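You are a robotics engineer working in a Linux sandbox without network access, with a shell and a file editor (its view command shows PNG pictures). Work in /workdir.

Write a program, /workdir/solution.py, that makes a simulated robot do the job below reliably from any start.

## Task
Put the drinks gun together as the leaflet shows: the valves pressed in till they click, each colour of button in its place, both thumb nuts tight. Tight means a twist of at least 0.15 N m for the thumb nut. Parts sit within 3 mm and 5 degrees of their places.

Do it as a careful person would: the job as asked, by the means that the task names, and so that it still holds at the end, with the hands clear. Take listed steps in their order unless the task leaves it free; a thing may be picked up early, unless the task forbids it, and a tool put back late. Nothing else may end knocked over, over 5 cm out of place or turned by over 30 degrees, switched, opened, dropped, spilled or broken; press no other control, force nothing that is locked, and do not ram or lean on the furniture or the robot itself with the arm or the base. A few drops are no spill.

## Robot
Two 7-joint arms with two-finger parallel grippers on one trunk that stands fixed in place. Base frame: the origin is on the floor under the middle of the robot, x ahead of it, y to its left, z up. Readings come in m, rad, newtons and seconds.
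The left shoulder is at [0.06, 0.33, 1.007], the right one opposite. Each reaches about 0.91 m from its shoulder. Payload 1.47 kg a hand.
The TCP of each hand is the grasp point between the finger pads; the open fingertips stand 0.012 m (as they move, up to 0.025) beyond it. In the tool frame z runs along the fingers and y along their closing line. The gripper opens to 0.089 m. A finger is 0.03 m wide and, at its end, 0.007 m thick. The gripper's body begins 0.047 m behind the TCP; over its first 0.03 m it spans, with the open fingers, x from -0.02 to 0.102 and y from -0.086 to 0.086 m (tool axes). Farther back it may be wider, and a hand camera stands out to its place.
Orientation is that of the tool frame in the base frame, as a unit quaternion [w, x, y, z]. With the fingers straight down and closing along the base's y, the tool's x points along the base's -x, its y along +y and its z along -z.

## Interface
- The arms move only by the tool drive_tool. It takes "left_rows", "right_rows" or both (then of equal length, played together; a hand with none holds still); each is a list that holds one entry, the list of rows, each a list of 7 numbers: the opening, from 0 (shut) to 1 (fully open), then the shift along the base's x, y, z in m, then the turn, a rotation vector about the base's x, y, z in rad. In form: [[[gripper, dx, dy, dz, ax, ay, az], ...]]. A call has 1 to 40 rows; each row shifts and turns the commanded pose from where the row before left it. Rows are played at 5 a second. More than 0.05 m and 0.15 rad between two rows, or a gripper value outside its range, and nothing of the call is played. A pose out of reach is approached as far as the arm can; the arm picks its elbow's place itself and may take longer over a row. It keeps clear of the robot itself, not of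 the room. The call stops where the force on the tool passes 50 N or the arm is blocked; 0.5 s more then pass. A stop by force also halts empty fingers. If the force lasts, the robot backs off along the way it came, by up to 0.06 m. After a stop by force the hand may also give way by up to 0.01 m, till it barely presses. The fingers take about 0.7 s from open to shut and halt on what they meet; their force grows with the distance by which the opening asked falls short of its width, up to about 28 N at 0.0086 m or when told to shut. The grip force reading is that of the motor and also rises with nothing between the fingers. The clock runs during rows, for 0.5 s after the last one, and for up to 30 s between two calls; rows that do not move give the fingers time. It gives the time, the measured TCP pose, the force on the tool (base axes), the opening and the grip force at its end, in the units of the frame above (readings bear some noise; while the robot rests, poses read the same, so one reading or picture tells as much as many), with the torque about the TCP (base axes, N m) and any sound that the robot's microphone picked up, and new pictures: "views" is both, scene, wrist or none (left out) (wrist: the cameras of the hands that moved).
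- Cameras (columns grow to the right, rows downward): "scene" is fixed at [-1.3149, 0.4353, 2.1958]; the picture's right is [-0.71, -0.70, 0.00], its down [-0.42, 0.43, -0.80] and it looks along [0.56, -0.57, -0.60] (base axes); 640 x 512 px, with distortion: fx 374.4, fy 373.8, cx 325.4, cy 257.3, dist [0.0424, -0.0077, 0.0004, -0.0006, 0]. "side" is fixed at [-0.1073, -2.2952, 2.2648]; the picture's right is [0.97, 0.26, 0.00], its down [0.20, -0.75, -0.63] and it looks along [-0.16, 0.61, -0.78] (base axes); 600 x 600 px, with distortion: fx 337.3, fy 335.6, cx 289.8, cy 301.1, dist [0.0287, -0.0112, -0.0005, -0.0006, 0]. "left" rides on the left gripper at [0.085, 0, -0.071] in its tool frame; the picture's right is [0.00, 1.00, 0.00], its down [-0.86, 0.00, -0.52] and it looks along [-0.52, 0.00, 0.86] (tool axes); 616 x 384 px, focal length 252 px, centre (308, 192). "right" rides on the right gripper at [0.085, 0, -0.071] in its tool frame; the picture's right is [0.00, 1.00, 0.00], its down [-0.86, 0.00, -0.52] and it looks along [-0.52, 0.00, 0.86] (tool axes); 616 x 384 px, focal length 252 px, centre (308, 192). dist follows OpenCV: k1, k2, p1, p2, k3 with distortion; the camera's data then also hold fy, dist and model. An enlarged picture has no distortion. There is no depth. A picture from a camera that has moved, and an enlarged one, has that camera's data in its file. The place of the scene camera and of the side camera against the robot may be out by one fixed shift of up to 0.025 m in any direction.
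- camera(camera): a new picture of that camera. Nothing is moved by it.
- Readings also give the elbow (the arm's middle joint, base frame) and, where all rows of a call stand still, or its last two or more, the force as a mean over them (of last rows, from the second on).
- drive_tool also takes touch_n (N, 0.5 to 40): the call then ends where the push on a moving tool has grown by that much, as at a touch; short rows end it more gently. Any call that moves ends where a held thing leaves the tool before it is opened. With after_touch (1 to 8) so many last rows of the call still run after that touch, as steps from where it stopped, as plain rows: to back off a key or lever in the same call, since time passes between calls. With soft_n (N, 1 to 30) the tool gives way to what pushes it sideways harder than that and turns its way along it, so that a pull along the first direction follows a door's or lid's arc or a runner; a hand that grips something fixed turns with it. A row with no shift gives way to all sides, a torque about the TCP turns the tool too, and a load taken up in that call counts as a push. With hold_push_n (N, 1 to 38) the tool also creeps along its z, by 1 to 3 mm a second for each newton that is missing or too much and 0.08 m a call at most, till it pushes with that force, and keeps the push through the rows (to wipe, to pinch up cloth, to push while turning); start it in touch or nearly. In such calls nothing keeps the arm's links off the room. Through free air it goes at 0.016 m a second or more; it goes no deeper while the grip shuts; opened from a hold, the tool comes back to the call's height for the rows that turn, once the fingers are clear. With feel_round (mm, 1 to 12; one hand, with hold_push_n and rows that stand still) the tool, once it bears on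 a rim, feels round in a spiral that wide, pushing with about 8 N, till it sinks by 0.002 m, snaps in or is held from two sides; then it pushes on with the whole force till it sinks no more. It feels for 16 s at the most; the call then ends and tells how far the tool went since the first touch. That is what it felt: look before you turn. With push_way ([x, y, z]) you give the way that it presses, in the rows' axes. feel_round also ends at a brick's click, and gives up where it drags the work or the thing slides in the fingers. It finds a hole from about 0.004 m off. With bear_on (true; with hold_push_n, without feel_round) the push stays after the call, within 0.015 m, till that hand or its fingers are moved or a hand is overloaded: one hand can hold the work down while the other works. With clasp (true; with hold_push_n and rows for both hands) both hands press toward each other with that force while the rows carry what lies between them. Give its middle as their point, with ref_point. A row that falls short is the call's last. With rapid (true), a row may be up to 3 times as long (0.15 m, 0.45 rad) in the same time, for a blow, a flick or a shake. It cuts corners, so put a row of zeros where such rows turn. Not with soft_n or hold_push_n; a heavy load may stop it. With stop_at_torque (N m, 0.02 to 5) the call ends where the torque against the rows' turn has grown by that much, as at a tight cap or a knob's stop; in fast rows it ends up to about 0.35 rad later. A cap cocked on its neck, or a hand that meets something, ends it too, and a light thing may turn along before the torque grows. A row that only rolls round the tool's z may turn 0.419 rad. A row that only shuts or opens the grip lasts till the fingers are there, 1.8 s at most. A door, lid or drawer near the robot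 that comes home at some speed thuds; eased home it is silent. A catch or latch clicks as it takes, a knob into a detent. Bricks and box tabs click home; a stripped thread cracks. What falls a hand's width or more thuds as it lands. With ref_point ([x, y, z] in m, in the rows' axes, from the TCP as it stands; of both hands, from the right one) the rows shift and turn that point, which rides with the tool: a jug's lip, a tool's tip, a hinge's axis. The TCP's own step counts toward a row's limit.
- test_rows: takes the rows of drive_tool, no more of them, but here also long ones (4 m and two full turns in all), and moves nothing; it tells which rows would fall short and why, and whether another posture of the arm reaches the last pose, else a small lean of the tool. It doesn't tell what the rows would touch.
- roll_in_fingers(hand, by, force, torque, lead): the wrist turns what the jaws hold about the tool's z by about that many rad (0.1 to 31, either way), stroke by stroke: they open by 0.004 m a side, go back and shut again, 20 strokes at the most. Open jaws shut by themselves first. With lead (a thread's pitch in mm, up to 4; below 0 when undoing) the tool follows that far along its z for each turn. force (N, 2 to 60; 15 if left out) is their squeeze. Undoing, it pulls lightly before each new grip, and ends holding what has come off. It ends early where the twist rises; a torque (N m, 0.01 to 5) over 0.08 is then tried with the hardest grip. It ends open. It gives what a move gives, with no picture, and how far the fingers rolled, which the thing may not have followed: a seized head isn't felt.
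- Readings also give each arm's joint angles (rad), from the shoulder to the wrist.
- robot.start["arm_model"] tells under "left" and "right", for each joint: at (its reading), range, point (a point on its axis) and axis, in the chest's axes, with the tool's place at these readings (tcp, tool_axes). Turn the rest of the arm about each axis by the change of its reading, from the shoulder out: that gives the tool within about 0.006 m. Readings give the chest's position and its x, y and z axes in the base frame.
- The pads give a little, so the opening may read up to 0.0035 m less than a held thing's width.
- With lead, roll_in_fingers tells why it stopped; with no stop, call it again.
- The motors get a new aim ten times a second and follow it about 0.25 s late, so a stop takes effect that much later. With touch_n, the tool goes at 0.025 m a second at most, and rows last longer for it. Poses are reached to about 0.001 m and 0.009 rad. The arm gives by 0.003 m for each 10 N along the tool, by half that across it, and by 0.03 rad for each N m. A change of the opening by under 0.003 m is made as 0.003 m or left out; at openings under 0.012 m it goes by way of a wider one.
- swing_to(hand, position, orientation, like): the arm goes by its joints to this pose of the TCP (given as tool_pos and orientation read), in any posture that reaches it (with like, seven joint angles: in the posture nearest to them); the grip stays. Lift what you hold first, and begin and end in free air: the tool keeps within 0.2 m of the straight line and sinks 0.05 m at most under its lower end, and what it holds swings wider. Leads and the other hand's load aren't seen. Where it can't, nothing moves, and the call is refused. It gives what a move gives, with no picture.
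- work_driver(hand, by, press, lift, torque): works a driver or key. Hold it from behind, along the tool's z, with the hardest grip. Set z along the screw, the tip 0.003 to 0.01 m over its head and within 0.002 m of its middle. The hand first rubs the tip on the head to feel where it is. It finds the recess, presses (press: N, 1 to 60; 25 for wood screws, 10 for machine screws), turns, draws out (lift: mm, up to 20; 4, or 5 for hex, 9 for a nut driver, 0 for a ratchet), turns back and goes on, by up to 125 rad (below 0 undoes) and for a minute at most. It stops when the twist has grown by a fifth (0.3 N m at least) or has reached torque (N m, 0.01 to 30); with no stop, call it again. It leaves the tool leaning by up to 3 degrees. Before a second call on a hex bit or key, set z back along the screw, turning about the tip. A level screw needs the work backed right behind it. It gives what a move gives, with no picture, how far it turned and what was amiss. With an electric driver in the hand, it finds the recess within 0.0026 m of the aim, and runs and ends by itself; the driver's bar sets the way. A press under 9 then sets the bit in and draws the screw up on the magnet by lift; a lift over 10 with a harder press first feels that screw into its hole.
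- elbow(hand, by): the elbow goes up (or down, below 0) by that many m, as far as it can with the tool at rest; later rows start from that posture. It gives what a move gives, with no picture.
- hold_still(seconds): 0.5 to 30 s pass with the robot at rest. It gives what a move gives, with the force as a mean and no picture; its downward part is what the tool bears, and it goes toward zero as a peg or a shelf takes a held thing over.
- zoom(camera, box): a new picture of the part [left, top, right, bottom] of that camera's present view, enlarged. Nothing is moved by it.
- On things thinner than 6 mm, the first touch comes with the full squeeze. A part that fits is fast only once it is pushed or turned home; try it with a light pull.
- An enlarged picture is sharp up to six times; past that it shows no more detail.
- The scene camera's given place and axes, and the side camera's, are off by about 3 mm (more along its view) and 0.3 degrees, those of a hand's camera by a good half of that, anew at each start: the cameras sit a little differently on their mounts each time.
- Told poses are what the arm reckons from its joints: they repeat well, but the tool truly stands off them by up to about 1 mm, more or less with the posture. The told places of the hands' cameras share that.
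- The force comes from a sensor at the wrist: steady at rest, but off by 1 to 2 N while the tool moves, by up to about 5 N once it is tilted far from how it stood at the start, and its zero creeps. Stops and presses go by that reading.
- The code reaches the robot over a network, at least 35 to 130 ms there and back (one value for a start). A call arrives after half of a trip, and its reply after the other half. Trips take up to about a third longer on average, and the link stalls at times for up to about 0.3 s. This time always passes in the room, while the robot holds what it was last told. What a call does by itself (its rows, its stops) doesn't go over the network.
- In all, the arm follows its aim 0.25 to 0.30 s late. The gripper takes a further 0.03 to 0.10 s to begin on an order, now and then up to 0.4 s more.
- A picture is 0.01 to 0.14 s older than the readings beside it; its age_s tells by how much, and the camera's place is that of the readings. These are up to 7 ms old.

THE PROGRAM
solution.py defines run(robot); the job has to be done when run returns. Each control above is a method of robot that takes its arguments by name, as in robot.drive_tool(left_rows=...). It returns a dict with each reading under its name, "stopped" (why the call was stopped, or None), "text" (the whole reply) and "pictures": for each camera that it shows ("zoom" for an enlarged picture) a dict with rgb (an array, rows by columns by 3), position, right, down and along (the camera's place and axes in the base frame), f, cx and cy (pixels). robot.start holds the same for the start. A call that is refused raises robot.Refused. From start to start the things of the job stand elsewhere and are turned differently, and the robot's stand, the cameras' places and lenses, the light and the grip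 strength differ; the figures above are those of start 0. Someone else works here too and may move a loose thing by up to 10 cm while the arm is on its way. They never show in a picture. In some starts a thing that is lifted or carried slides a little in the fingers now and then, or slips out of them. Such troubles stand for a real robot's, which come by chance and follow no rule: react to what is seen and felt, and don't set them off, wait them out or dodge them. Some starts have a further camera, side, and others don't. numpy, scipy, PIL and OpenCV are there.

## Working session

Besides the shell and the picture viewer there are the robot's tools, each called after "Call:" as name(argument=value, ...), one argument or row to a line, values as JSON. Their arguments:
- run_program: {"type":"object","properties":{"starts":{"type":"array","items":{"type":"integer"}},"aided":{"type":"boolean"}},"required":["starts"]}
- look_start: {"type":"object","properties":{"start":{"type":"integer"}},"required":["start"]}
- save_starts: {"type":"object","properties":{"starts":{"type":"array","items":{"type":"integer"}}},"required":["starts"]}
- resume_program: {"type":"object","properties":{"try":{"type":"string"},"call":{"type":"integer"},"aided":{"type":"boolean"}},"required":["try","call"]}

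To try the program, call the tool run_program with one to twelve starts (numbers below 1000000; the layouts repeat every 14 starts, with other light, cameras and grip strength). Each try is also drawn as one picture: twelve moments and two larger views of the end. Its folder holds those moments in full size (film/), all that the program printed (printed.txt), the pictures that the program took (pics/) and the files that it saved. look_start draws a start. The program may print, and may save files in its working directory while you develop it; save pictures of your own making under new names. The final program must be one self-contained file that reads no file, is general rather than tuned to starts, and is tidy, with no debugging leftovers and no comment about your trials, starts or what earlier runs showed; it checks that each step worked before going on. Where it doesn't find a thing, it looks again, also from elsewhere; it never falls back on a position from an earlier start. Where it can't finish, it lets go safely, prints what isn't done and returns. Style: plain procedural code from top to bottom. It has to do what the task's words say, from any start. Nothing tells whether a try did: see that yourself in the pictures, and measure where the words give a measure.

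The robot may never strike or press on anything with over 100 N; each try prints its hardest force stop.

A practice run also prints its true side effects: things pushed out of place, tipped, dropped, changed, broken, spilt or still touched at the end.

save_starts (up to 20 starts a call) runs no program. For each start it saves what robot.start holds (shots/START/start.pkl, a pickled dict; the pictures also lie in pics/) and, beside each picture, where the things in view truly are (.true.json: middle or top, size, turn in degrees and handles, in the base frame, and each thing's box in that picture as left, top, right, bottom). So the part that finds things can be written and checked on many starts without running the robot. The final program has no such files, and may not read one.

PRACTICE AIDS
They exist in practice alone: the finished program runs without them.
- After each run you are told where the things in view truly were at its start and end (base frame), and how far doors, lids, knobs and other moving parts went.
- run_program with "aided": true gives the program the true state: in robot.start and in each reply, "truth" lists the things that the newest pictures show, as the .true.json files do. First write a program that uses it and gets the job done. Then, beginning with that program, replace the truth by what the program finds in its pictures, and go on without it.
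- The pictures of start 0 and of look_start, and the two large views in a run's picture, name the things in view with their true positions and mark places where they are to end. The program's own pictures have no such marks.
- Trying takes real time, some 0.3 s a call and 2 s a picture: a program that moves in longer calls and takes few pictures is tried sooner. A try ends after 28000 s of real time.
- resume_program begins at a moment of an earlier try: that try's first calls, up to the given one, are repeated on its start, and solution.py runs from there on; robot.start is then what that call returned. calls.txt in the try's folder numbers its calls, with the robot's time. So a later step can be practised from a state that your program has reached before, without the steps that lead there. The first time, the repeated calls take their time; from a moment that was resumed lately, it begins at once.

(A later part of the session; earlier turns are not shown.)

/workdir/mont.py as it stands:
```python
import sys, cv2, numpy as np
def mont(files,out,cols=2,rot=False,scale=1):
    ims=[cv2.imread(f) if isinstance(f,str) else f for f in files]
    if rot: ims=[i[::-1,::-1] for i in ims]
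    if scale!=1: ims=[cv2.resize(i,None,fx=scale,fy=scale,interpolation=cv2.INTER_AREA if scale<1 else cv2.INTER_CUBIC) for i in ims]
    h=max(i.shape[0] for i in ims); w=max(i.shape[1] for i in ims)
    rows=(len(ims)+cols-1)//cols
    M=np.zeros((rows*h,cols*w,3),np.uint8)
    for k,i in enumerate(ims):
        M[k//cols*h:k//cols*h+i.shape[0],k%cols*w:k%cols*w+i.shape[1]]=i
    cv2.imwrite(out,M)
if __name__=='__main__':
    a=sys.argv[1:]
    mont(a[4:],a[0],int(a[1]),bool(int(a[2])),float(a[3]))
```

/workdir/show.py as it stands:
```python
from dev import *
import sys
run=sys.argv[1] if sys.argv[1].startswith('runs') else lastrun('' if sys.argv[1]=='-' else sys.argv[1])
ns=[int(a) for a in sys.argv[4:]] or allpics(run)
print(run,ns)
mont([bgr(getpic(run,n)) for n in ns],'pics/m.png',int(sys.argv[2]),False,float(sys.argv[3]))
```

```bash
cd /workdir && sed -n 85,220p src/g_tip.py
```

```text
        if not np.isfinite(grip["cost"]) or (len(found) > 5 and grip["cost"] > found[5]["cost"]):
            break
        between_pads = np.vstack([pad_points(share * grip["width"]) for share in (0.0, 0.5, 1.0)])
        for opening, extra in ((grip["width"] + 13 * MM, 0), (grip["width"] + 8 * MM, 4)):
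            approach, cost = approach_to(grip["target"], np.vstack([hand_points(opening), between_pads]), blocks)
            if np.isfinite(cost):
                found.append(dict(grip, cost=grip["cost"] + cost + extra, opening=opening, approach=approach))
        found.sort(key=lambda grip: grip["cost"])
    return found[:6]


def ways_out(part, outline, blocks):
    """Level shifts, the best first and each with its cost, that give a part more room and keep it on its support."""
    kind, foot, found = part["kind"], outline[:, 2].min(), []
    walls, hands = blocks[blocks[:, -1] > foot + 2.5 * MM], np.zeros((0, 3))
    if kind in PLATES:
        walls = walls[(gaps(outline * [1, 1, 0], solid(walls)).min(axis=0) > 0) | (walls[:, -1] > outline[:, 2].max())]
        picks = [pick_pose(part, angle, (0.65, 0, 0, 5 * MM)) for angle in (0, np.pi)]
        place, axes = min(picks, key=lambda pick: min(reach_cost(hand, pick) for hand in HANDS))
        hands = place + hand_points(GRIPS[kind]["take"]) @ axes.T

    def hindrance(shift):
        if kind in PLATES:
            return 600 * (4 * MM - gaps(hands + shift, solid(blocks[1:])).min(axis=0)).clip(0).sum()
        return 400 * (0.025 - gaps(outline + shift, solid(walls)).min(axis=1, initial=1.0)).clip(0).mean()

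    def farthest(shift):
        return ((outline + shift - state["gun"][0]) @ state["gun"][1][:, 0]).max()

    for angle, length in itertools.product(np.radians(np.arange(0, 360, 15)), (0.012, 0.02, 0.03, 0.045, 0.06, 0.08)):
        shift = length * heading(angle)
        clear = gaps(outline + np.linspace(0, shift, 12)[:, None], walls).min(axis=(1, 2), initial=1.0)
        under = np.append(outline.mean(axis=0)[:2], foot - 13 * MM - REST_HEIGHT * (kind in PLATES)) + shift
        x, y, _ = (under - state["gun"][0]) @ state["gun"][1]
        supported = gaps(under, solid(blocks)).min() < -8 * MM and x > -0.24 and abs(y) < 0.24
        free = clear.min() > min(clear[0], 0) - 2.5 * MM and farthest(shift) < max(0.095, farthest(0))
        if supported and free and hindrance(shift) < min(hindrance(0) - 0.6, 0.9 * hindrance(0)):
            found.append((20 + hindrance(shift) + 50 * length - clear.min().clip(None, 0) / MM, shift))
    return sorted(found, key=lambda way: way[0])


def best_sweep(part):
    """The best way for the shut fingertips to push a hemmed-in part out from behind, or to draw it out by its top."""
    (place, axes), blocks, points, best = part["pose"], obstacles(part), hand_points(0.0), {"cost": np.inf}
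    outline = place + part_points(part["kind"]) @ axes.T
    crowns = np.array(part_blocks(part["kind"], place, axes))[:, [0, 1, -1]]
    top, low = crowns[:, 2].max(), np.append(outline.mean(axis=0)[:2], outline[:, 2].min())
    low[2] += min(3.5 * MM, 0.4 * part_height(part["kind"]))
    if part["kind"] in PLATES:
        face = [[x, y, part_height(part["kind"])] for x in (-0.012, 0.012) for y in (-0.02, 0, 0.02)]
        crowns = place + np.array(face) @ axes.T
        top = crowns[:, 2].min()
    shifts = ways_out(part, outline, blocks)
    for (cost, shift), quarter, tilt in itertools.product(shifts, range(4), (0, 0.3, 0.6, 0.9, 1.15)):
        if cost > best["cost"]:
            break
        way = unit(shift)
        tool = leaning(np.arctan2(way[1], way[0]) + quarter * np.pi / 2, tilt)
        placed = points @ tool.T
        tip = placed[placed[:, 2] < placed[:, 2].min() + 0.1 * MM].mean(axis=0)
        placed += low - tip
        back = (placed[placed[:, 2] < top] @ way).max(initial=low @ way) - (outline @ way).min() + 3 * MM
        strokes = [(low - tip - back * way, shift + 3 * MM * way, 0.0)]
        rolling = np.linalg.norm(np.cross(shift, axes[:, 2])) * (abs(axes[2, 2]) < 0.9)
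        strokes += [(crown - tip, shift, 3 * MM) for crown in crowns if crown[2] > top - 3 * MM and rolling < 0.015]
        for (start, stroke, press), hand in itertools.product(strokes, HANDS):
            ends = (start, tool), (start + stroke, tool)
            total = cost + 3 * tilt + 200 * rolling + 3 * (hand != state["working"])
            total += max(reach_cost(hand, end) for end in ends)
            if total < best["cost"]:
                (way_in, entering), (way_back, leaving) = (approach_to(end, points, blocks) for end in ends)
                total += max(entering, leaving, crowding(points, between(*ends, 0.5), blocks))
                if total < best["cost"]:
                    best = {"cost": total, "hand": hand, "in": way_in, "out": way_back[::-1], "press": press}
    return best


def next_grip_cost(hand, spot, axis, blocks):
    """How awkward it will be to stand up a part that lies at a spot, which takes a nearly level hand at its top end."""
    yaw, opening = np.arctan2(-axis[1], -axis[0]), GRIPS[state["held"]["kind"]]["take"]
    cost = pose_cost(hand, corner_pose(spot + 4 * MM * UP, yaw, TILTS[-1], opening), hand_points(opening), blocks)
    return min(cost, 20 + 8 * abs(wrap(yaw - bearing(hand, spot))))


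def clear_spot(hand, tilt):
    """The tool's pose, at this tilt, for setting the held round part down where it is easy to take again."""
    blocks, options, (offset, turned) = obstacles(), [], state["held"]["in_hand"]
    points = np.vstack([hand_points(state["held"]["width"] + 9 * MM), load_points()])
    for x, y in itertools.product(np.arange(-0.235, 0.05, 0.025), np.arange(-0.2, 0.22, 0.025)):
        spot = on_gun([x, y, -GUN_HEIGHT])
        space = gaps(spot[None], solid(blocks[1:])).min()
        for swivel in (0, 0.4, -0.4, 0.8, -0.8, 1.3, -1.3, 1.8, -1.8, 2.3, -2.3) if space > 0.022 else ():
            axes = leaning(bearing(hand, spot) + swivel, tilt)
            place = spot - axes @ middle_of(state["held"]["kind"], offset, turned)
            place[2] = spot[2] - (points @ axes.T)[:, 2].min()
            cost = pose_cost(hand, (place, axes), points, blocks[1:]) + max(0, 5 - space / 0.01) ** 2
            axis = axes @ turned[:, 2]
            if np.isfinite(cost):
                cost += next_grip_cost(hand, spot, axis, blocks) if abs(axis[2]) < 0.8 else 0
                options.append((cost + 6 * np.linalg.norm(place - pose(hand)[0]), (place, axes)))
    options = [target for _, target in sorted(options, key=lambda option: option[0])]
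    if not options:
        raise Trouble("there is no free spot to set it down")
    return next((target for target in options[:40:4] if reachable(hand, [raised(target, 0.06), target])), options[0])


def set_down(hand, target):
    """Lower the held part to a pose of the tool till it touches, let it go and rise. Gives its middle."""
    travel(hand, raised(target, 0.04))
    move(hand, raised(target, 9 * MM), pace=0.02, settle=2)
    feel_down(hand, 15 * MM, touch=2.0)
    middle, opening = middle_of(state["held"]["kind"], *held_pose(hand)), state["held"]["width"] + 9 * MM
    state["held"] = None
    set_jaws(hand, opening)
    lift(hand, 0.045)
    return middle


def find_again(part, point):
    """Measure a part that has just been put at a point, and count it among the loose ones. Gives it anew."""
    state["loose"] = [other for other in state["loose"] if other is not part]
    part = locate(part["name"], point, yaw_of(part["pose"][1]))
    if part is None:
        raise Trouble("it did not stay where it was put")
    state["loose"].append(part)
    return part


def sweep_out(part, sweep):
    """Move a part along its support with the shut fingertips. Gives it anew."""
    hand, start, end = sweep["hand"], sweep["in"][-1], sweep["out"][0]
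    log("SWEEP", part["name"], hand, sweep["cost"], (end[0] - start[0]) / MM, sweep["press"], "yaw", yaw_of(start[1]), start[1][2, 0], len(sweep["in"]), len(sweep["out"]))  #DEV
    use(hand)
    state["mishaps"].append(start)
    come_to(hand, sweep["in"][0], 0.0, yaw_of(state["gun"][1]))
    creep(hand, *[raised(step, sweep["press"]) for step in sweep["in"][1:]], touch=4)
```

```bash
cd /workdir && ls runs/050_start94 | grep "^p02" | head -12; python3 show.py runs/050_start94 2 0.8 212 218 221 224
```

```text
p0203.pkl
p0206.pkl
p0209.pkl
p0212.pkl
p0215.pkl
p0218.pkl
p0221.pkl
p0224.pkl
p0227.pkl
p0230.pkl
p0233.pkl
p0236.pkl
runs/050_start94 [212, 218, 221, 224]
```

View /workdir/pics/m.png

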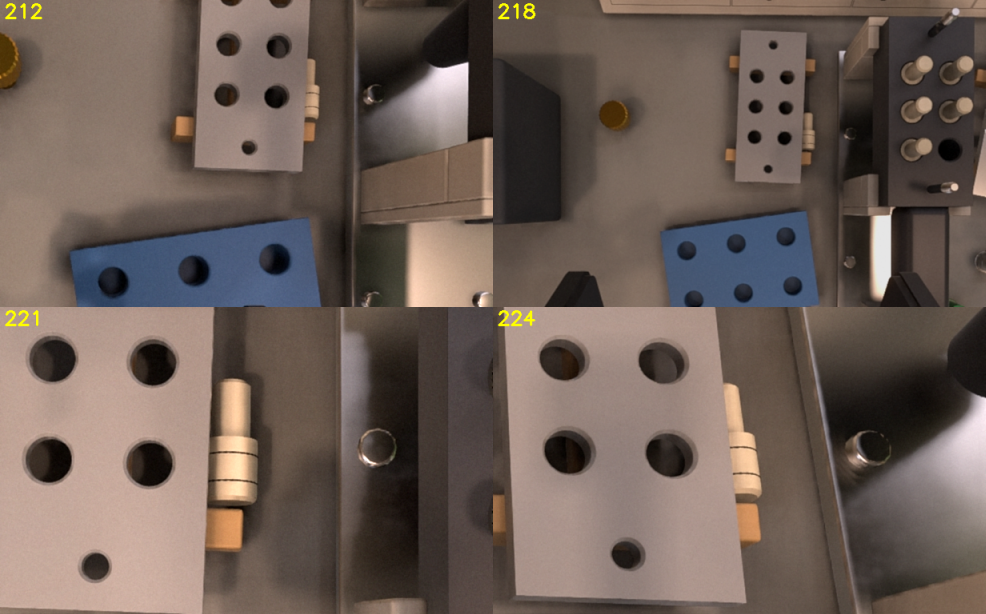

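```bash
cd /workdir && cat src/c_models.py | sed -n 1,200p
```

```text
# ---------------------------------------------------------------- edge models

def rectangle(half, z, count=24):
    corners = [(half[0] * a, half[1] * b, z) for a, b in ((1, 1), (1, -1), (-1, -1), (-1, 1))]
    return np.vstack([line(a, b, count)[1:-1] for a, b in zip(corners, corners[1:] + corners[:1])])


def finger_model():
    """The edges of the fully open fingers in the tool frame."""
    edges = []
    for side in (1, -1):
        y, back = side * FULL_OPENING / 2, side * (FULL_OPENING / 2 + 7.5 * MM)
        edges += [line([-0.011, y, 0.011], [0.011, y, 0.011], 30),
                  line([-0.01435, y, 0.008], [-0.01435, y, -0.02], 30),
                  line([0.01435, y, 0.008], [0.01435, y, -0.02], 20),
                  line([0.015, back, 0.006], [0.015, back, -0.018], 20)]
    return np.vstack(edges)


def work_model():
    """The edges of the gun, as far as it is built, that show from above."""
    built = [kind for kind, _ in state["built"]]
    plates = [kind for kind in built if kind in PLATES]
    if plates:
        edges = [rectangle(PLATE_HALF, SEAT_HEIGHTS[plates[-1]] + part_height(plates[-1]), 12)]
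        edges += [circle(x, y, STUD_HEIGHT - 0.3 * MM, 2.8 * MM, 40) for x, y, _ in STUDS if "nut" not in built]
    else:
        edges = [rectangle(PLATE_HALF + 0.5 * MM, 0.0)]
    for index, (x, y, _) in enumerate(BORES):
        kind = "button" if index < built.count("button") else "valve" if index < built.count("valve") else None
        if kind:
            radius, _, top = STACKS[kind][-1] + [0, 0, SEAT_HEIGHTS[kind]]
            edges += [circle(x, y, top, radius - MM, 24), circle(x, y, top - MM, radius, 24)]
        else:
            edges += [circle(x, y, 0.0, 8.2 * MM, 24), circle(x, y, -MM, 7.2 * MM, 24)]
    return np.vstack(edges)


def plate_model(name):
    """The top edges of a plate, from the middle of its underside."""
    top, radius = PLATES[name]["thickness"], PLATES[name]["hole"]
    return np.vstack([circle(x, y, top, radius, 24) for x, y, _ in BORES]
                     + [circle(x, y, top, 3.8 * MM, 14) for x, y, _ in STUDS] + [rectangle(PLATE_HALF, top)])


def sight_lines(points, eye, length, step):
    return points[:, None] + unit(eye - points)[:, None] * np.arange(0.7 * MM, length, step)[:, None]


def round_model(kind, eye, place, axes):
    """The edges of a round part that can be seen from eye."""
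    stack = STACKS[kind]
    eye = (eye - place) @ axes
    edges = [circle(0, 0, z, radius) for radius, z in [*RINGS[kind], (stack[-1, 0] - MM, stack[-1, 2])]]
    for radius, bottom, top in stack:
        rim = top - MM if top - bottom > 3 * MM else top
        edges += [circle(0, 0, rim, radius, 48), circle(0, 0, bottom, radius)]
        off_axis = np.hypot(eye[0], eye[1])
        count = int((rim - bottom) * off_axis / np.linalg.norm(eye) / (0.7 * MM))
        if count > 1 and off_axis > radius:
            for side in (1, -1):
                foot = radius * heading(np.arctan2(eye[1], eye[0]) + side * np.arccos(radius / off_axis))
                edges.append(line(foot + bottom * UP, foot + rim * UP, count))
    edges = np.vstack(edges)
    sight = sight_lines(edges[:, :3], eye, 0.035, 0.7 * MM)
    hidden = np.zeros(len(edges), bool)
    for radius, bottom, top in stack:
        inside = np.hypot(sight[..., 0], sight[..., 1]) < radius - 0.2 * MM
        hidden |= (inside & (sight[..., 2] > bottom) & (sight[..., 2] < top - MM)).any(axis=1)
    return moved(edges[~hidden], place, axes)


def part_model(kind, eye, place, axes):
    return moved(plate_model(kind), place, axes) if kind in PLATES else round_model(kind, eye, place, axes)


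def part_height(kind):
    return PLATES[kind]["thickness"] if kind in PLATES else STACKS[kind][-1, 2]


def part_points(kind):
    """Points on a part's outline, in its own frame."""
    if kind in PLATES:
        points = np.vstack([rectangle(PLATE_HALF * share, 0.0) for share in (1.0, 0.6, 0.2)])[:, :3]
        return points + (np.abs(points[:, :1]) < 0.038) * PLATES[kind]["feet"] * UP
    return np.vstack([circle(0, 0, z, radius, 16) for radius, *ends in STACKS[kind] for z in ends])[:, :3]


def fingertip(opening):
    """How far the fingertips stand beyond the TCP: the fingers swing on 55 mm links."""
    return np.sqrt(0.055 ** 2 - (opening / 2 - 0.0089) ** 2) - 0.030


def corner_pose(point, yaw, tilt, opening, roll=0.0):
    """The tool's pose with the middle between the pads' lowest corners at point."""
    axes = leaning(yaw, tilt, roll)
    return point - axes @ [-0.015 if tilt >= 0 else 0.015, 0, fingertip(opening)], axes


def behind_fingers(pic, points):
    sight = (sight_lines(points, pic["eye"], 0.3, 2 * MM) - pic["tcp"]) @ pic["tool"]
    out = np.abs(sight[..., 1]) - pic["opening"] / 2
    back = fingertip(pic["opening"]) - sight[..., 2]
    thickness = np.interp(back, [0, 0.006, 0.03, 0.06], [0.009, 0.014, 0.018, 0.05])
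    return ((out > -0.6 * MM) & (out < thickness) & (np.abs(sight[..., 0]) < 0.016) & (back > -MM)).any(axis=1)


def in_view(pic, model):
    """The part of a model that is in the picture and not behind the fingers."""
    pixels = project(pic, model[:, :3])
    inside = ((pixels > 3) & (pixels < np.array(pic["rgb"].shape[1::-1]) - 3)).all(axis=1)
    return model[inside & ~behind_fingers(pic, model[:, :3])]


# ---------------------------------------------------------------- finding things

def plan_view(pic, z, cell=0.8 * MM, reach=0.4):
    """The picture laid out on the level z: a map of colours and the base x, y of its corner."""
    height, width = pic["rgb"].shape[:2]
    below = on_level(pic, (width / 2, height / 2), z)[:2]
    frame = [on_level(pic, (u, v), z)[:2] for u in (0, width) for v in (0, height)]
    low = np.maximum(np.min(frame, axis=0), below - reach)
    high = np.minimum(np.max(frame, axis=0), below + reach)
    xs, ys = np.meshgrid(np.arange(low[0], high[0], cell), np.arange(low[1], high[1], cell))
    pixels = project(pic, np.dstack([xs, ys, np.full(xs.shape, z)])).astype(np.float32)
    return {"rgb": cv2.remap(pic["rgb"], pixels, None, cv2.INTER_LINEAR), "corner": low, "cell": cell, "z": z}


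def ring_map(view, radius):
    """For each place of a plan view, how well a circle of this radius is drawn round it."""
    if "lines" not in view:
        tensor = edge_tensor(view["rgb"], 1.0)
        energy = tensor[..., 0] + tensor[..., 2] + np.float32(1e-6)
        weight = np.sqrt(energy) / (np.sqrt(energy) + 1) / energy
        view["lines"] = (tensor[..., 0] - tensor[..., 2]) * weight, 2 * tensor[..., 1] * weight
    r = radius / view["cell"]
    y, x = np.mgrid[-int(r) - 3:int(r) + 4, -int(r) - 3:int(r) + 4]
    band = np.exp(-0.5 * ((np.hypot(x, y) - r) / 0.8) ** 2)
    band /= band.sum()
    angle = 2 * np.arctan2(y, x)
    return (cv2.filter2D(view["lines"][0], -1, (band * np.cos(angle)).astype(np.float32))
            + cv2.filter2D(view["lines"][1], -1, (band * np.sin(angle)).astype(np.float32)))


def peaks(view, score, least, most=150):
    rows, columns = np.nonzero((score == maximum_filter(score, 9)) & (score > least))
    order = np.argsort(-score[rows, columns])[:most]
    places = view["corner"] + view["cell"] * np.column_stack([columns, rows])[order]
    return np.column_stack([places, np.full(len(places), view["z"])]), score[rows, columns][order]


def hole_patterns(pic, z, radius):
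    """Places and yaws, best first, at which the six-hole pattern shows on the level z."""
    view = plan_view(pic, z)
    rings = ring_map(view, radius)
    seeds, _ = peaks(view, rings, 0.15)
    rings = cv2.dilate(rings, np.ones((3, 3), np.uint8))
    yaws = np.radians(np.arange(0, 360, 2.0))
    turns = Rotation.from_rotvec(yaws[:, None] * UP).as_matrix().transpose(0, 2, 1)
    found = []
    for seed in seeds:
        holes = seed + (BORES - BORES[2]) @ turns
        values = sample(rings, (holes[..., :2] - view["corner"]) / view["cell"])
        values = 0.5 * values.mean(axis=1) + 0.5 * np.sort(values, axis=1)[:, 1]
        best = np.argmax(values)
        found.append((float(values[best]), holes[best].mean(axis=0), yaws[best]))
    return sorted((f for f in found if f[0] > 0.2), key=lambda f: -f[0])[:6]


def greyed(pic):
    """The picture's colours with the table's grey as (1, 1, 1)."""
    if "greyed" not in pic:
        pixels = pic["rgb"][::4, ::4].reshape(-1, 3)
        top = pixels.max(axis=1)
        dull = pixels[(top - pixels.min(axis=1) < 0.25 * top) & (top > 0.6 * np.median(top)) & (top < 245)]
        pic["greyed"] = pic["rgb"] / (np.median(dull if len(dull) > 50 else pixels, axis=0) + 1)
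    return pic["greyed"]


def colours_at(pic, points):
    return sample(greyed(pic), project(pic, points))


def likeness(pic, name):
    """For each pixel, from 0 to 1, how well it has the colour of the part of this name."""
    if ("like", name) not in pic:
        middle, spread, palest, deepest, bright = TINTS[name]
        hue, saturation, value = cv2.split(cv2.cvtColor(cv2.GaussianBlur(greyed(pic), (0, 0), 1.2), cv2.COLOR_RGB2HSV))
        fitting = (np.abs(wrap(hue - middle, 360)) <= spread) & (saturation >= palest) & (saturation <= deepest)
        pic["like", name] = fitting * np.clip(2 * value / bright - 1, 0, 1)
    return pic["like", name]


def novelty(pic, before):
    """For each pixel, from 0 to 1, how far it differs from an earlier picture taken from the same place."""
    now, old = (np.log(cv2.GaussianBlur(greyed(each), (0, 0), 1.0) + 0.15) for each in (pic, before))
    rows, columns = np.indices(now.shape[:2])
    old = sample(old, project(before, on_level(pic, np.dstack([columns, rows]), table_height())))
```

```bash
cd /workdir && cat S; cat src/e_plan.py
```

```text
#!/bin/bash
# S rundir... : stray summary
for r in "$@"; do echo == $r; ./L $r | grep -E "DROP|TROUBLE|REGRIP|SWEEP|locate|FAILED" | awk '!/locate/ || $(NF-3)>0.38' | sed -E 's/(locate [a-z ]+)\[[^]]*\] /\1/' | cut -c1-150; done


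# ---------------------------------------------------------------- room and reach

def hand_points(opening):
    """Points on the hand's outline, in the tool frame."""
    tip, points = fingertip(opening), []
    outline = [(x, 0.0) for x in np.arange(-15, 16, 3.0)]
    outline += [(way * (15 + 2 * (back > 40)), back) for way in (-1, 1) for back in np.arange(3, 88, 4.0)]
    for x, back in outline:
        thickness = np.interp(back, [0, 6, 30, 45, 55, 76, 90], [7.5, 12, 16, 34, 45, 45, 35])
        points += [(x * MM, side * (opening / 2 + out * MM), tip - back * MM)
                   for side in (1, -1) for out in (0, thickness / 2, thickness)]
    points += [(x, y, z) for x in np.linspace(-0.02, 0.102, 9) for y in (-0.035, 0, 0.035) for z in (-0.047, -0.1)]
    points += [(x, y, z) for x, z in ((22 * MM, -0.033), (-22 * MM, -0.033), (-0.056, -0.08), (-0.056, -0.098))
               for y in (-0.018, 0, 0.018)]
    wrist = [circle(0, 0, -back, np.interp(back, [0.085, 0.13, 0.19, 0.235], [0.04, 0.05, 0.052, 0.07]), 16)[:, :3]
             for back in np.linspace(0.085, 0.235, 8)]
    return np.vstack([points] + wrist)


def pad_points(opening):
    """Points on the edges of the two pads, in the tool frame."""
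    points = hand_points(opening)
    return points[(np.abs(points[:, 1]) < opening / 2 + 0.1 * MM) & (points[:, 2] > -0.01)]


def load_points():
    """Points on the held part's outline, in the tool frame."""
    place, axes = state["held"]["in_hand"]
    return place + part_points(state["held"]["kind"]) @ axes.T


def block(place, yaw, half, top, radius=0.0, bottom=0.0):
    """An obstacle: a level box with its upright edges rounded by radius."""
    return [place[0], place[1], yaw, half[0], half[1], radius, bottom, top]


def part_blocks(kind, place, axes):
    """A part in any pose as a few blocks."""
    if kind in PLATES:
        pieces = 1 if axes[2, 2] > 0.999 else 6
        half = np.append(PLATE_HALF / [pieces, pieces / 2 if pieces > 1 else 1], part_height(kind) / 2)
        spans = [np.arange(h - whole, whole, 2 * h) for h, whole in zip(half, PLATE_HALF)]
        middles = itertools.product(*spans, half[2:])
        extent = np.abs(about_z(-yaw_of(axes)) @ axes) @ half
        return [block(middle, yaw_of(axes), extent, middle[2] + extent[2], 0, middle[2] - extent[2])
                for middle in place + np.array(list(middles)) @ axes.T]
    axis, blocks = axes[:, 2], []
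    lean, rise = np.hypot(*axis[:2]), abs(axis[2])
    for radius, bottom, top in STACKS[kind]:
        middle, half = place + axis * (bottom + top) / 2, (top - bottom) / 2
        extent = half * rise + radius * lean
        blocks.append(block(middle, np.arctan2(axis[1], axis[0]), (half * lean, radius * (1 - rise)),
                            middle[2] + extent, radius * rise, middle[2] - extent))
    return blocks


def obstacles(without=None):
    """The table with all that is known to stand on it, but for one loose part."""
    if state["gun"] is None:
        return np.array([block((0, 0), 0, (9, 9), USUAL_TABLE_HEIGHT + 0.12)])
    (_, _, level), axes = state["gun"]
    blocks = [block((0, 0), 0, (9, 9), table_height())] + sum(state["fixtures"].values(), [])
    blocks += [block(on_gun([x, y, 0]), yaw_of(axes), half, level + top, 0, level + bottom)
               for x, y, *half, top, bottom in GUN_BLOCKS]
    blocks += [block(stud, 0, (0, 0), level + STUD_HEIGHT, 3 * MM, level) for stud in on_gun(STUDS)]
    for kind, seat in state["built"]:
        blocks += part_blocks(kind, on_gun(seat), axes)
    for part in state["loose"]:
        if part is not without:
            blocks += part_blocks(part["kind"], *part["pose"])
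    return np.array(blocks)


def solid(blocks):
    """The same blocks with no space under them, as they are met from above."""
    return blocks * [1, 1, 1, 1, 1, 1, 0, 1]


def surroundings():
    """What stands round the kit is not mapped, so the hands had better stay high there, most of all at the leaflet."""
    sides = [(0.1, 0.57, 0.08), (0.1, -0.57, 0.08)] + [(0.4 + 0.033 * step, 0, 0.08 + 0.06 * step) for step in range(4)]
    return np.array([block(on_gun([x, y, 0]), yaw_of(state["gun"][1]), (0.3, 0.3), table_height() + top)
                     for x, y, top in sides])


def gaps(points, blocks):
    """How far each point is from each block; below zero inside it."""
    x, y, yaw, half_x, half_y, radius, bottom, top = blocks.T
    dx, dy = points[..., :1] - x, points[..., 1:2] - y
    along = np.abs(dx * np.cos(yaw) + dy * np.sin(yaw)) - half_x
    across = np.abs(dy * np.cos(yaw) - dx * np.sin(yaw)) - half_y
    beside = np.hypot(along.clip(0), across.clip(0)) + np.maximum(along, across).clip(None, 0) - radius
    above = np.maximum(points[..., 2:] - top, bottom - points[..., 2:])
    return np.hypot(beside.clip(0), above.clip(0)) + np.maximum(beside, above).clip(None, 0)


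def room(points, target, blocks):
    """The least gap between the blocks and points that ride with the tool."""
    return gaps(target[0] + points @ target[1].T, blocks).min()


def bearing(hand, place):
    offset = place - state["shoulder"][hand]
    return np.arctan2(offset[1], offset[0])


def reach_cost(hand, target):
    """How awkward a pose is for an arm: stretched, folded or twisted. Infinite if out of reach."""
    wrist = target[0] - 0.247 * target[1][:, 2] - state["shoulder"][hand]
    along = wrist @ target[1][:, 2]
    distance = np.hypot(along, np.sqrt(wrist @ wrist - along ** 2) - 0.076)
    twist = wrap(yaw_of(target[1]) - bearing(hand, target[0]))
    most = 2.5 - 1.5 * np.hypot(*target[1][:2, 2])
    if not 0.13 < distance < 0.637 or abs(twist) > most:
        return np.inf
    return max(0, (distance - 0.61) / 0.02, (0.2 - distance) / 0.03) ** 2 + 1.8 * (twist / most) ** 2


def crowding(points, target, blocks):
    """The cost of a pose that is tight for room, off the mapped area or has failed before; infinite if blocked."""
    placed = target[0] + points @ target[1].T
    gap = gaps(placed, blocks).min()
    if gap < 0.5 * MM:
        return np.inf
    sideways = gaps(placed, blocks + [0, 0, 0, 0, 0, 0, 0, -MM]).min()
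    outside = np.interp(-gaps(placed, surroundings()).min() * state["wariness"] / MM, [0, 21, 33], [0, 7, 36])
    failed = sum(np.linalg.norm(target[0] - place) < 0.008 and np.linalg.norm(target[1] - axes) < 0.25
                 for place, axes in state["mishaps"])
    return max(0, 2.5 - gap / (2 * MM)) ** 2 + 12 * max(0, 2 - sideways / MM) + outside + 15 * failed


def pose_cost(hand, target, points, blocks):
    """How awkward it is to come straight down to a pose; infinite if it can't be done."""
    cost = max(reach_cost(hand, target), reach_cost(hand, raised(target, 0.05)))
    return cost + crowding(points, target, solid(blocks)) if np.isfinite(cost) else cost


def reachable(hand, poses):
    reply = call("test_rows", **{f"{hand}_rows": [rows_through(hand, poses, 0.2, 0.6)]})
    return "every row is in reach" in reply["text"]


def steps_along(path):
    return (between(a, b, share) for a, b in zip(path, path[1:]) for share in
            np.linspace(0, 1, 3 + int(np.linalg.norm(b[0] - a[0]) / 0.012 + np.linalg.norm(b[1] - a[1]) / 0.2)))


def swing(hand, target):
    """Go by the joints to a pose, with the elbow up and the wrist in the middle of its range if there is a way."""
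    like = EASY_POSTURE.copy()
    like[0] = bearing(hand, target[0]) * state["arm_model"][hand]["axis"][0][2]
    position, orientation = target[0].tolist(), np.roll(Rotation.from_matrix(target[1]).as_quat(), 1).tolist()
    try:
        call("swing_to", hand=hand, position=position, orientation=orientation, like=like.tolist())
    except Trouble:
        log("  any posture")  #DEV
        call("swing_to", hand=hand, position=position, orientation=orientation)
    state["aim"][hand] = pose(hand)


def cramped(hand):
    """Whether the arm has wound a joint, other than the elbow, up to its end."""
    (low, high), angles = np.array(state["arm_model"][hand]["range"]).T, reading(hand, "joint angles")
    return np.delete(np.minimum(angles - low, high - angles), 3).min() < 0.08


def creep(hand, *poses, touch=5, settle=0):
    """Move slowly where room is tight. After a touch off the mapped area, the hands keep out of there if they can."""
    if go(hand, *poses, pace=5 * MM, settle=settle, touch_n=touch):
        if room(hand_points(float(reading(hand, "opening"))), pose(hand), surroundings()) < 0:
            state["wariness"] *= 4
        raise Trouble("the fingers met something on their way to it")


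def travel(hand, goal):
    """Go to a pose by the lowest simple path on which the hand and its load clear everything.

    If the arm can't follow it, or ends up cramped, it swings there from above in an easy posture.
    At the edge of the mapped area it comes down by feel.
    """
    start, blocks, held = state["aim"][hand], obstacles(), state["held"]
    points = np.vstack([hand_points(held["width"]), load_points()]) if held else hand_points(state["jaws"][hand])
    if state["gun"] is not None:
        if room(points, goal, surroundings()) < 8 * MM:
            travel(hand, raised(goal, 0.03))
            creep(hand, goal, settle=2)
            return
        blocks = np.vstack([blocks, surroundings()])
    needed = min(18 * MM, 0.9 * room(points, start, blocks), 0.9 * room(points, goal, blocks))

    def via(share, level):
        place, axes = between(start, goal, share)
        return np.append(place[:2], level), axes

    def clear(path):
        return all(room(points, step, blocks) >= needed for step in steps_along([state["aim"][hand]] + path))

    low = max(start[0][2], goal[0][2])
    high = max(low, obstacles()[:, -1].max() + 0.085)
    paths = [[goal]] + [[via(share, low), goal] for share in (0.7, 0.4, 0.0)]
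    paths += [[via(a, level), via(b, level), goal] for level in (low, (low + high) / 2, high)
              for a, b in ((0.3, 0.7), (0.0, 0.7), (0.3, 1.0), (0.0, 1.0))]
    path, pace = next(filter(clear, paths), paths[-1]), 0.03 if held else 0.04
    if reachable(hand, path):
        if go(hand, *path, pace=pace, settle=2):
            raise Trouble(f"the {hand} hand met something on its way")
        if not cramped(hand) and np.linalg.norm(pose(hand)[0] - goal[0]) < 8 * MM:
            mend_aim(hand)
            return
    over = via(1.0, high + 0.04)
    go(hand, raised(pose(hand), over[0][2] - pose(hand)[0][2]), pace=pace)
    try:
        swing(hand, over)
    except Trouble:
        over = via(1.0, pose(hand)[0][2])
        if not (clear([over, goal]) and reachable(hand, [over, goal])):
            raise
        move(hand, over, pace=pace)
    move(hand, goal, pace=pace, settle=2)


def park(hand):
    """Take a hand up and back beside the trunk."""
    state["jaws"][hand] = FULL_OPENING
    shoulder, (place, axes) = state["shoulder"][hand], state["aim"][hand]
    if place[2] < shoulder[2] - 0.05:
        go(hand, (np.append(place[:2], shoulder[2] - 0.05), axes))
    swing(hand, (shoulder + [0.3, 0.15 * shoulder[1], 0.03], leaning(0, 0.5)))


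def use(hand):
    """One hand works at a time; the other one waits out of its way."""
    if state["working"] not in (None, hand):
        park(state["working"])
    state["working"] = hand
```

```bash
cd /workdir && sed -n 200,330p src/c_models.py; cat src/b_vis.py | sed -n 1,122p
```

```text
    old = sample(old, project(before, on_level(pic, np.dstack([columns, rows]), table_height())))
    near = np.ones((5, 5), np.uint8)
    return np.clip(np.maximum(now - cv2.dilate(old, near), cv2.erode(old, near) - now).max(axis=2) / 0.15, 0, 1)


def disc(place, radius):
    return np.vstack([circle(*place, share * radius, 20)[:, :3] for share in (0.35, 0.6, 0.8, 1.0)])


def colour_name(pic, points):
    hue, saturation, value = cv2.cvtColor(np.float32([colours_at(pic, points)]), cv2.COLOR_RGB2HSV)[0].T
    vivid = saturation >= np.median(saturation)
    if np.median(saturation[vivid]) < 0.27:
        return "white" if np.percentile(value, 70) > 1.12 else "grey"
    mean_hue = np.degrees(np.angle(np.exp(1j * np.radians(hue[vivid])).mean())) % 360
    return ("red", "orange", "yellow", "green", "blue", "red")[np.searchsorted([10, 32, 75, 180, 290], mean_hue)]


def colour_of(pic, kind, place):
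    """The colour of an upright round part's top."""
    radius, _, top = STACKS[kind][-1]
    return colour_name(pic, disc(place + top * UP, radius - 1.5 * MM))


def evenness(pic, kind, place):
    """The share of the rim of an upright round part's top that is of one colour."""
    radius, _, top = STACKS[kind][-1]
    rim = colours_at(pic, circle(*(place + top * UP), radius - 1.3 * MM, 40)[:, :3])
    usual = np.median(rim, axis=0)
    return np.mean(np.linalg.norm(rim - usual, axis=1) < 0.22 * np.linalg.norm(usual))


def label_yaw(pic, place, near):
    """Which way is up on a button's label: of the two readings, the one nearer to this yaw."""
    grid = np.mgrid[-26:27, -26:27].reshape(2, -1).T * 0.25 * MM
    grid = grid[np.hypot(*grid.T) < 6.5 * MM]
    shade = colours_at(pic, place + np.column_stack([grid, np.full(len(grid), part_height("button"))])).sum(axis=1)
    ink = np.abs(shade - np.median(shade[np.hypot(*grid.T) > 5.5 * MM]))
    ink = (ink - 0.25 * ink.max()).clip(0)
    along = np.angle(ink @ (grid[:, 0] + 1j * grid[:, 1]) ** 2) / 2
    return near + wrap(along + np.pi / 2 - near, np.pi)


def middle_of(kind, place, axes):
    return place + axes[:, 2] * part_height(kind) / 2


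def fit_part(pics, kind, place, axes, freedoms, step=0.5 * MM, polished=4):
    """Fit a part's edges near a pose. Gives the new pose and the edges' support."""
    views = [(pic, in_view(pic, part_model(kind, pic["eye"], place, axes))) for pic in pics]
    if min(len(model) for _, model in views) < 30:
        return (place, axes), 0.0
    middle = middle_of(kind, place, axes)
    shift, rotation, support = fit_edges(views, middle, freedoms, step, polished)
    return (middle + shift + rotation @ (place - middle), rotation @ axes), support


def kind_of(name):
    return "button" if name.endswith("button") else name


def match_part(pics, name, start, freedoms, **options):
    """Fit a part near a pose. Gives the new pose and how well the edges and the colour agree with it."""
    kind = kind_of(name)
    (place, axes), support = fit_part(pics, kind, *start, freedoms, **options)
    if kind in STACKS:
        inner = middle_of(kind, place, axes) + 0.6 * (part_points(kind) - UP * part_height(kind) / 2) @ axes.T
        support *= min(1.0, 0.5 + 0.7 * np.mean([sample(likeness(pic, name), project(pic, inner)) for pic in pics]))
    return (place, axes), support


def level_slides(limit):
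    return [slide(axis, limit) for axis in np.eye(3)[:2]]


def in_kit_area(place, margin=0.0):
    x, y, _ = (place - state["gun"][0]) @ state["gun"][1]
    return -0.31 < x < 0.11 + margin and abs(y) < 0.33 + margin


def racks_in(pic):
    """The blue valve rack, as a block, if all of it shows."""
    view = plan_view(pic, table_height() + REST_HEIGHT)
    red, _, blue = cv2.GaussianBlur(view["rgb"], (0, 0), 1.0).transpose(2, 0, 1)
    outlines = cv2.findContours(np.uint8(blue > 1.45 * red + 4), cv2.RETR_EXTERNAL, cv2.CHAIN_APPROX_SIMPLE)[0]
    racks = []
    for middle, size, angle in map(cv2.minAreaRect, outlines):
        place, half = view["corner"] + view["cell"] * np.array(middle), view["cell"] * np.array(size) / 2
        if min(half) > 0.025 and max(half) < 0.08:
            racks.append(block(place, np.radians(angle), half, view["z"]))
    return racks


def plates_in(pic):
    found = []
    for kind, plate in PLATES.items():
        level = table_height() + REST_HEIGHT
        for _, place, yaw in hole_patterns(pic, level + plate["thickness"], plate["hole"])[:2]:
            start = np.append(place[:2], level), about_z(yaw)
            freedoms = level_slides(2 * MM) + [slide(UP, 6 * MM), spin(UP, 0.04)]
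            fitted, support = fit_part([pic], kind, *start, freedoms, step=1.2 * MM)
            if support > 0.6 and in_kit_area(place):
                found.append({"kind": kind, "name": kind, "pose": fitted, "support": support})
    return found


def round_parts_in(pic):
    """The valves, buttons and nuts that stand upright on the table or in the rack."""
    found = []
    for kind, stack in STACKS.items():
        level = table_height() + (VALVE_IN_RACK if kind == "valve" else 0.0)
        view = plan_view(pic, level + stack[-1, 2] - MM)
        for place in peaks(view, ring_map(view, stack[-1, 0] - 0.3 * MM), 0.18, 24)[0]:
            place[2] = level
            colour = colour_of(pic, kind, place)
            if colour not in PART_COLOURS[kind] or not in_kit_area(place):
                continue
            (place, axes), support = fit_part([pic], kind, place, np.eye(3), level_slides(1.5 * MM))
            if support < 0.53 or evenness(pic, kind, place) < 0.6:
                continue
            if kind == "button":
                axes = about_z(label_yaw(pic, place, yaw_of(state["gun"][1])))
            name = f"{colour} button" if kind == "button" else kind
            found.append({"kind": kind, "name": name, "pose": (place, axes), "support": support})
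    return found


# ---------------------------------------------------------------- pictures

def prepared(raw, hand):
    """A hand camera's picture with the tool's pose and the camera's corrected place."""
    axes = np.array([raw["right"], raw["down"], raw["along"]], float)
    tool = Rotation.from_matrix(axes.T @ CAMERA_AXES).as_matrix()
    tcp = np.array(raw["position"]) - tool @ state["told_mount"][hand] - state["sag"][hand] * UP
    return {"rgb": np.asarray(raw["rgb"], np.float32), "axes": axes, "f": raw["f"],
            "centre": np.array([raw["cx"], raw["cy"]]) - 0.5, "tool": tool, "tcp": tcp,
            "eye": tcp + tool @ state["mount"][hand]}


def project(pic, points):
    seen = (points - pic["eye"]) @ pic["axes"].T
    return pic["centre"] + pic["f"] * seen[..., :2] / np.maximum(seen[..., 2:], 1e-3)


def on_level(pic, pixels, z):
    """The points at height z that are seen at some pixels."""
    rays = (np.asarray(pixels) - pic["centre"]) / pic["f"] @ pic["axes"][:2] + pic["axes"][2]
    return pic["eye"] + rays * (z - pic["eye"][2]) / np.minimum(rays[..., 2:], -1e-3)


def sample(image, pixels):
    """Image values at an array of pixel places; zero outside the image."""
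    flat = pixels.reshape(-1, 2).astype(np.float32)
    padded = np.resize(flat, (-(-len(flat) // 1024) * 1024, 2)).reshape(-1, 1024, 2)
    values = cv2.remap(image, padded, None, cv2.INTER_LINEAR)
    values = values.reshape((-1,) + image.shape[2:])[:len(flat)]
    return values.reshape(pixels.shape[:-1] + image.shape[2:])


def edge_tensor(rgb, blur):
    """Products of the relative colour gradients, in units of a just clear edge."""
    smooth = cv2.GaussianBlur(rgb, (0, 0), blur)
    window = 2 * int(3 * blur) + 3
    level = cv2.dilate(smooth.mean(axis=2), np.ones((window, window), np.uint8))
    level = cv2.blur(level, (window, window))[..., None] + np.float32(10)
    gx = cv2.Sobel(smooth, cv2.CV_32F, 1, 0, ksize=1) / level
    gy = cv2.Sobel(smooth, cv2.CV_32F, 0, 1, ksize=1) / level
    tensor = np.dstack([(gx * gx).sum(2), (gx * gy).sum(2), (gy * gy).sum(2)])
    energy = tensor[..., 0] + tensor[..., 2]
    grain = np.sqrt(np.percentile(energy[energy > 0], 35)) if energy.any() else 0.0
    return tensor / np.float32(2.0 * grain + 0.05 / blur) ** 2


def edge_support(pic, points, tangents, blur):
    """How strongly the picture shows an edge at each model point, from 0 to 1."""
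    if ("edges", blur) not in pic:
        pic["edges", blur] = edge_tensor(pic["rgb"], blur)
    pixels = project(pic, points)
    t = project(pic, points + 1e-4 * tangents) - pixels
    t /= np.linalg.norm(t, axis=-1, keepdims=True) + 1e-12
    j = sample(pic["edges", blur], pixels)
    across = j[..., 0] * t[..., 1] ** 2 - 2 * j[..., 1] * t[..., 0] * t[..., 1] + j[..., 2] * t[..., 0] ** 2
    along = j[..., 0] + j[..., 2] - across
    strength = np.sqrt(np.maximum(across - 3 * along, 0.0))
    return strength / (strength + 1.0)


def line(a, b, count):
    a, b = np.array(a, float), np.array(b, float)
    return np.hstack([np.linspace(a, b, count), np.tile(unit(b - a), (count, 1))])


def circle(x, y, z, radius, count=36):
    a = np.arange(count) * 2 * np.pi / count
    zero = np.zeros(count)
    return np.column_stack([x + radius * np.cos(a), y + radius * np.sin(a), z + zero,
                            -np.sin(a), np.cos(a), zero])


def moved(model, place, axes):
    return np.hstack([model[:, :3] @ axes.T + place, model[:, 3:] @ axes.T])


def fit_edges(views, pivot, freedoms, step=0.5 * MM, polished=4):
    """Move an edge model (rows of point and tangent) till it lies on the edges of some pictures.

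    views: (picture, model as seen there) each. freedoms: (shift direction, turn axis, range) each.
    Gives the shift, the turn about pivot and the edges' mean support.
    """
    shifts, spins, limits = (np.array(column, float) for column in zip(*freedoms))
    speeds = [np.cross(shifts[:, None] + np.cross(spins[:, None], model[:, :3] - pivot),
                       unit(model[:, :3] - pic["eye"])) for pic, model in views]
    steps = step / np.linalg.norm(np.hstack(speeds), axis=2).max(axis=1).clip(1e-3)

    def scores(trials, blur, most):
        rotations = Rotation.from_rotvec(trials @ spins).as_matrix().transpose(0, 2, 1)
        support = []
        for pic, model in views:
            pixel = (pivot - pic["eye"]) @ pic["axes"][2] / pic["f"]
            points = (model[:, :3] - pivot) @ rotations + (pivot + trials @ shifts)[:, None]
            smoothing = np.clip(round(blur / pixel, 1), 1, most)
            support.append(edge_support(pic, points, model[:, 3:] @ rotations, smoothing))
        return np.hstack(support).mean(axis=1)

    grid = np.array(list(itertools.product(*[np.linspace(-r, r, 2 * int(np.ceil(r / s)) + 1)
                                             for r, s in zip(limits, steps)])))
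    values = np.concatenate([scores(part, 0.6 * step, 5) for part in np.array_split(grid, 1 + len(grid) // 1000)])
    around = np.array(list(itertools.product((-1.0, 0.0, 1.0), repeat=len(freedoms)))) * steps
    tried, results = [], []
    for start in grid[np.argsort(-values)[:200]]:
        if len(tried) < polished and all(np.abs((start - other) / steps).max() >= 1.5 for other in tried):
            tried.append(start)
            for scale in (0.6, 0.4, 0.3, 0.2, 0.15, 0.1, 0.07, 0.05, 0.03):
                trials = np.clip(start + scale * around, -limits - steps, limits + steps)
                local = scores(trials, 0.12 * MM, 2)
                start = trials[np.argmax(local)]
            results.append((local.max(), start))
    support, best = max(results, key=lambda result: result[0], default=(values.max(), grid[np.argmax(values)]))
    return best @ shifts, turn(best @ spins), float(support)


def slide(direction, limit):
    return direction, np.zeros(3), limit


def spin(axis, limit):
    return np.zeros(3), axis, limit
```

```bash
cd /workdir && cat dev.py devhooks.py build.py; for r in runs/0*; do n=$(grep -c "slipped" $r/printed.txt 2>/dev/null); if [ "$n" != "0" ] && [ -n "$n" ]; then echo "$r: $(grep slipped $r/printed.txt | cut -d: -f1 | tr '\n' ',') | $(tail -1 $r/printed.txt | cut -c1-50)"; fi; done
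```

```text
import glob, pickle, numpy as np, cv2
from mont import mont
for f in sorted(glob.glob('/workdir/src/*.py')): exec(compile(open(f).read(),f,'exec'),globals())
def draw(pic,model,col=(0,255,0),im=None,s=1):
    if im is None:
        im=np.clip(pic['rgb']*(220/np.percentile(pic['rgb'],99.5)),0,255).astype(np.uint8)[:,:,::-1].copy()
        if s!=1: im=cv2.resize(im,None,fx=s,fy=s,interpolation=cv2.INTER_CUBIC)
    for u,v in project(pic,model[:,:3]):
        cv2.circle(im,(int(((u+.5)*s-.5)*16),int(((v+.5)*s-.5)*16)),10,col,-1,cv2.LINE_AA,4)
    return im
state['told_mount']={'left':np.array([84.25,0.43,-70.88])*MM,'right':np.array([86.57,1.16,-70.34])*MM}
state['mount']=dict(state['told_mount']); state['sag']={'left':0.0,'right':0.0}; state['mishaps']=[]; state['wariness']=1
def prep(raw,h,opening=0.0887):
    p=prepared(raw,h); p['opening']=opening; return p
def calib(d,h):
    state['mount'][h]=state['told_mount'][h]
    p=prep(d[h+'_fingers'],h)
    sh,_,v=fit_edges([(p,moved(finger_model(),p["tcp"],p["tool"]))],p['tcp'],[slide(a,0.006) for a in p['tool'].T],step=0.8*MM)
    state['mount'][h]=state['told_mount'][h]-p['tool'].T@sh
    return v
E3=np.eye(3)
def log(*a): print(*[round(float(x), 3) if isinstance(x, (float, np.floating)) else x for x in a])
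np.set_printoptions(precision=2, suppress=True, linewidth=200)
def lastrun(s=''):
    return sorted(glob.glob(f'/workdir/runs/*start{s}' if s!='' else '/workdir/runs/*'))[-1]
def getpic(run,n,restore=False):
    d=pickle.load(open(f'{run}/p{n:04d}.pkl','rb')); d['rgb']=cv2.imdecode(d['png'],1).astype(np.float32)
    if restore: state.update(d['state'])
    return d
def allpics(run): return [int(f[-8:-4]) for f in sorted(glob.glob(run+'/p????.pkl'))]
def bgr(p,n=None):
    im=np.clip(p['rgb']*(230/np.percentile(p['rgb'],99.5)),0,255).astype(np.uint8)[:,:,::-1].copy()
    cv2.putText(im,str(p.get('n','')),(5,22),0,0.8,(0,255,255),2); return im
import json
def truth_of(start):
    T={}
    for f in glob.glob(f'/workdir/shots/{start%14}/pics/*.true.json'):
        for t in json.load(open(f))['things']: T[t['name']+str(t['centre'])]=t
    return list(T.values())
def strays(run):
    import re
    out={}
    for l in open(run+'/log.txt'):
        m=re.match(r'\[(\d+)\] STRAY (.*) \[(.*)\] (\S+) (\S+)',l)
        if m: out.setdefault((m[2],m[3],float(m[4]),float(m[5])),[]).append(int(m[1]))
    return [dict(name=k[0].replace('valve cartridge','valve').replace('thumb nut','nut'),kind='button' if 'button' in k[0] else 'nut' if 'nut' in k[0] else 'valve',c=np.array(eval(k[1])),tilt=k[2],yaw=k[3],pics=v) for k,v in out.items()]
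def fixold():
    for k,v in state['fixtures'].items():
        state['fixtures'][k]=[b if len(b)==8 else b[:6]+[0.0]+b[6:] for b in v]

# ---- dev hooks
import pickle as _pk, re as _re, time as _time
np.set_printoptions(precision=2, suppress=True, linewidth=200)
_N = [0]; _T = [None]; _LOG = open('log.txt', 'w')
def log(*a):
    print(f"[{_N[0]}]", *[round(float(x), 3) if isinstance(x, (float, np.floating)) else x for x in a], file=_LOG, flush=True)
def trace(control, arguments, reply):
    _N[0] += 1
    if 'truth' in reply: _T[0] = reply['truth']
    if control in ('zoom', 'camera'): return
    hands = [h for h in HANDS if h + '_rows' in arguments or arguments.get('hand') == h] or (list(HANDS) if control == 'hold_still' else [])
    extra = [l for l in reply['text'].split('\n') if not _re.match(r'(clock|left_|right_|chest|(left|right) joints allow)', l)]
    opts = {k: v for k, v in arguments.items() if not k.endswith('_rows') and k not in ('hand','like','position','orientation')}
    extra = [l for l in extra if not l.startswith('stops so far')]
    newkeys = [k for k in reply if not _re.match(r'(clock|left|right|chest|text|stopped|pictures|truth|stops|heard)', k)]
    if newkeys: extra.append(str({k: reply[k] for k in newkeys}))
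    if control == 'test_rows':
        log('  test', extra); return
    for h in hands:
        log(' ', control[:5], h[0], len(arguments.get(h + '_rows', [[]])[0]), opts or '', 't', reply['clock'], np.array(reply[h + '_tool_pos']) * 1000, 'F', reply.get(h + '_mean force', reply[h + '_contact_force']), 'M', reply[h + '_moment'], 'w', round(reply[h + '_opening'] * 1000, 1), reply[h + '_gripper_force'], 'j', np.array(reply[h + '_joint angles']), _re.sub(r'; the commanded pose now.*got','',' | '.join(extra)).replace('the force on the tool changed by as much as was asked','touch'))
def keep(pic):
    d = {k: v for k, v in pic.items() if k != 'rgb'}
    d['png'] = cv2.imencode('.png', pic['rgb'].astype(np.uint8))[1]
    d['state'] = {k: v for k, v in state.items() if k not in ('robot', 'reading', 'first_views')}
    pic['n'] = d['n'] = _N[0]; d['truth'] = _T[0]
    _pk.dump(d, open(f'p{_N[0]:04d}.pkl', 'wb'))

def checkpoint(name):
    log('CHECKPOINT', name)
    _pk.dump((_N[0], {k: v for k, v in state.items() if k != 'robot' and (k != 'first_views' or name == 'b0')}), open(f'cp_{name}.pkl', 'wb'))
def restore(robot, run, name):
    n, d = _pk.load(open(f'/workdir/runs/{run}/cp_{name}.pkl', 'rb')); _N[0] = n
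    state.update(d); state['robot'] = robot
    state['first_views'] = _pk.load(open(f'/workdir/runs/{run}/cp_b0.pkl', 'rb'))[1]['first_views']
E3 = np.eye(3)
def restore_at(robot, run, name, n, **jaws):
    restore(robot, run, name); _N[0] = n; state['reading'] = robot.start
    for h in HANDS: state['aim'][h] = pose(h)
    state['jaws'].update(jaws)
def snapshot():
    r = state['robot'].camera(camera='side' if 'side' in state['robot'].start['pictures'] else 'scene'); _N[0] += 1
    if 'truth' in r:
        log('TRUTH', *[f"{t['name'][:6]}{t['centre']}t{t['tilt']}y{t['yaw']}" for t in r['truth']])
import sys, glob
src=''.join(open(f).read() for f in sorted(glob.glob('src/*.py')))
if sys.argv[1]=='final':
    src=''.join(l for l in src.splitlines(True) if '#DEV' not in l)
else:
    src+=open('devhooks.py').read()
    if sys.argv[1]!='dev': src+=''.join(open(a).read() for a in sys.argv[1:])
open('solution.py','w').write(src)
compile(src,'solution.py','exec')
runs/021_start16: red button, | Stopped: it could not be fitted. Not done: blue bu
runs/021_start17: yellow button, | Stopped: it could not be fitted. Not done: yellow 
runs/023_start19: nut,nut, | The drinks gun is put together.
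runs/023_start27: nut, | The drinks gun is put together.
runs/026_start32: face plate, | Stopped: the face plate could not be fitted. Not d
runs/026_start36: retainer, | The drinks gun is put together.
runs/026_start39: orange button, | The drinks gun is put together.
runs/033_start46: nut, | The drinks gun is put together.
runs/033_start48: orange button, | The drinks gun is put together.
runs/033_start50: face plate, | The drinks gun is put together.
runs/033_start51: valve, | The drinks gun is put together.
runs/034_start52: nut,nut, | The drinks gun is put together.
runs/034_start59: valve,valve, | The drinks gun is put together.
runs/034_start61: blue button, | Stopped: the blue button could not be fitted. Not 
runs/040_start67: red button, | The drinks gun is put together.
runs/040_start68: green button, | The drinks gun is put together.
runs/040_start70: nut, | The drinks gun is put together.
runs/040_start74: orange button,nut, | The drinks gun is put together.
runs/041_start80: nut, | The drinks gun is put together.
runs/041_start82: white button, | The drinks gun is put together.
runs/041_start84: nut, | Stopped: the nut could not be fitted. Not done: nu
runs/050_start90: valve, | The drinks gun is put together.
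runs/050_start94: valve, | Stopped: the valve could not be fitted. Not done: 
runs/050_start95: valve, | The drinks gun is put together.
```

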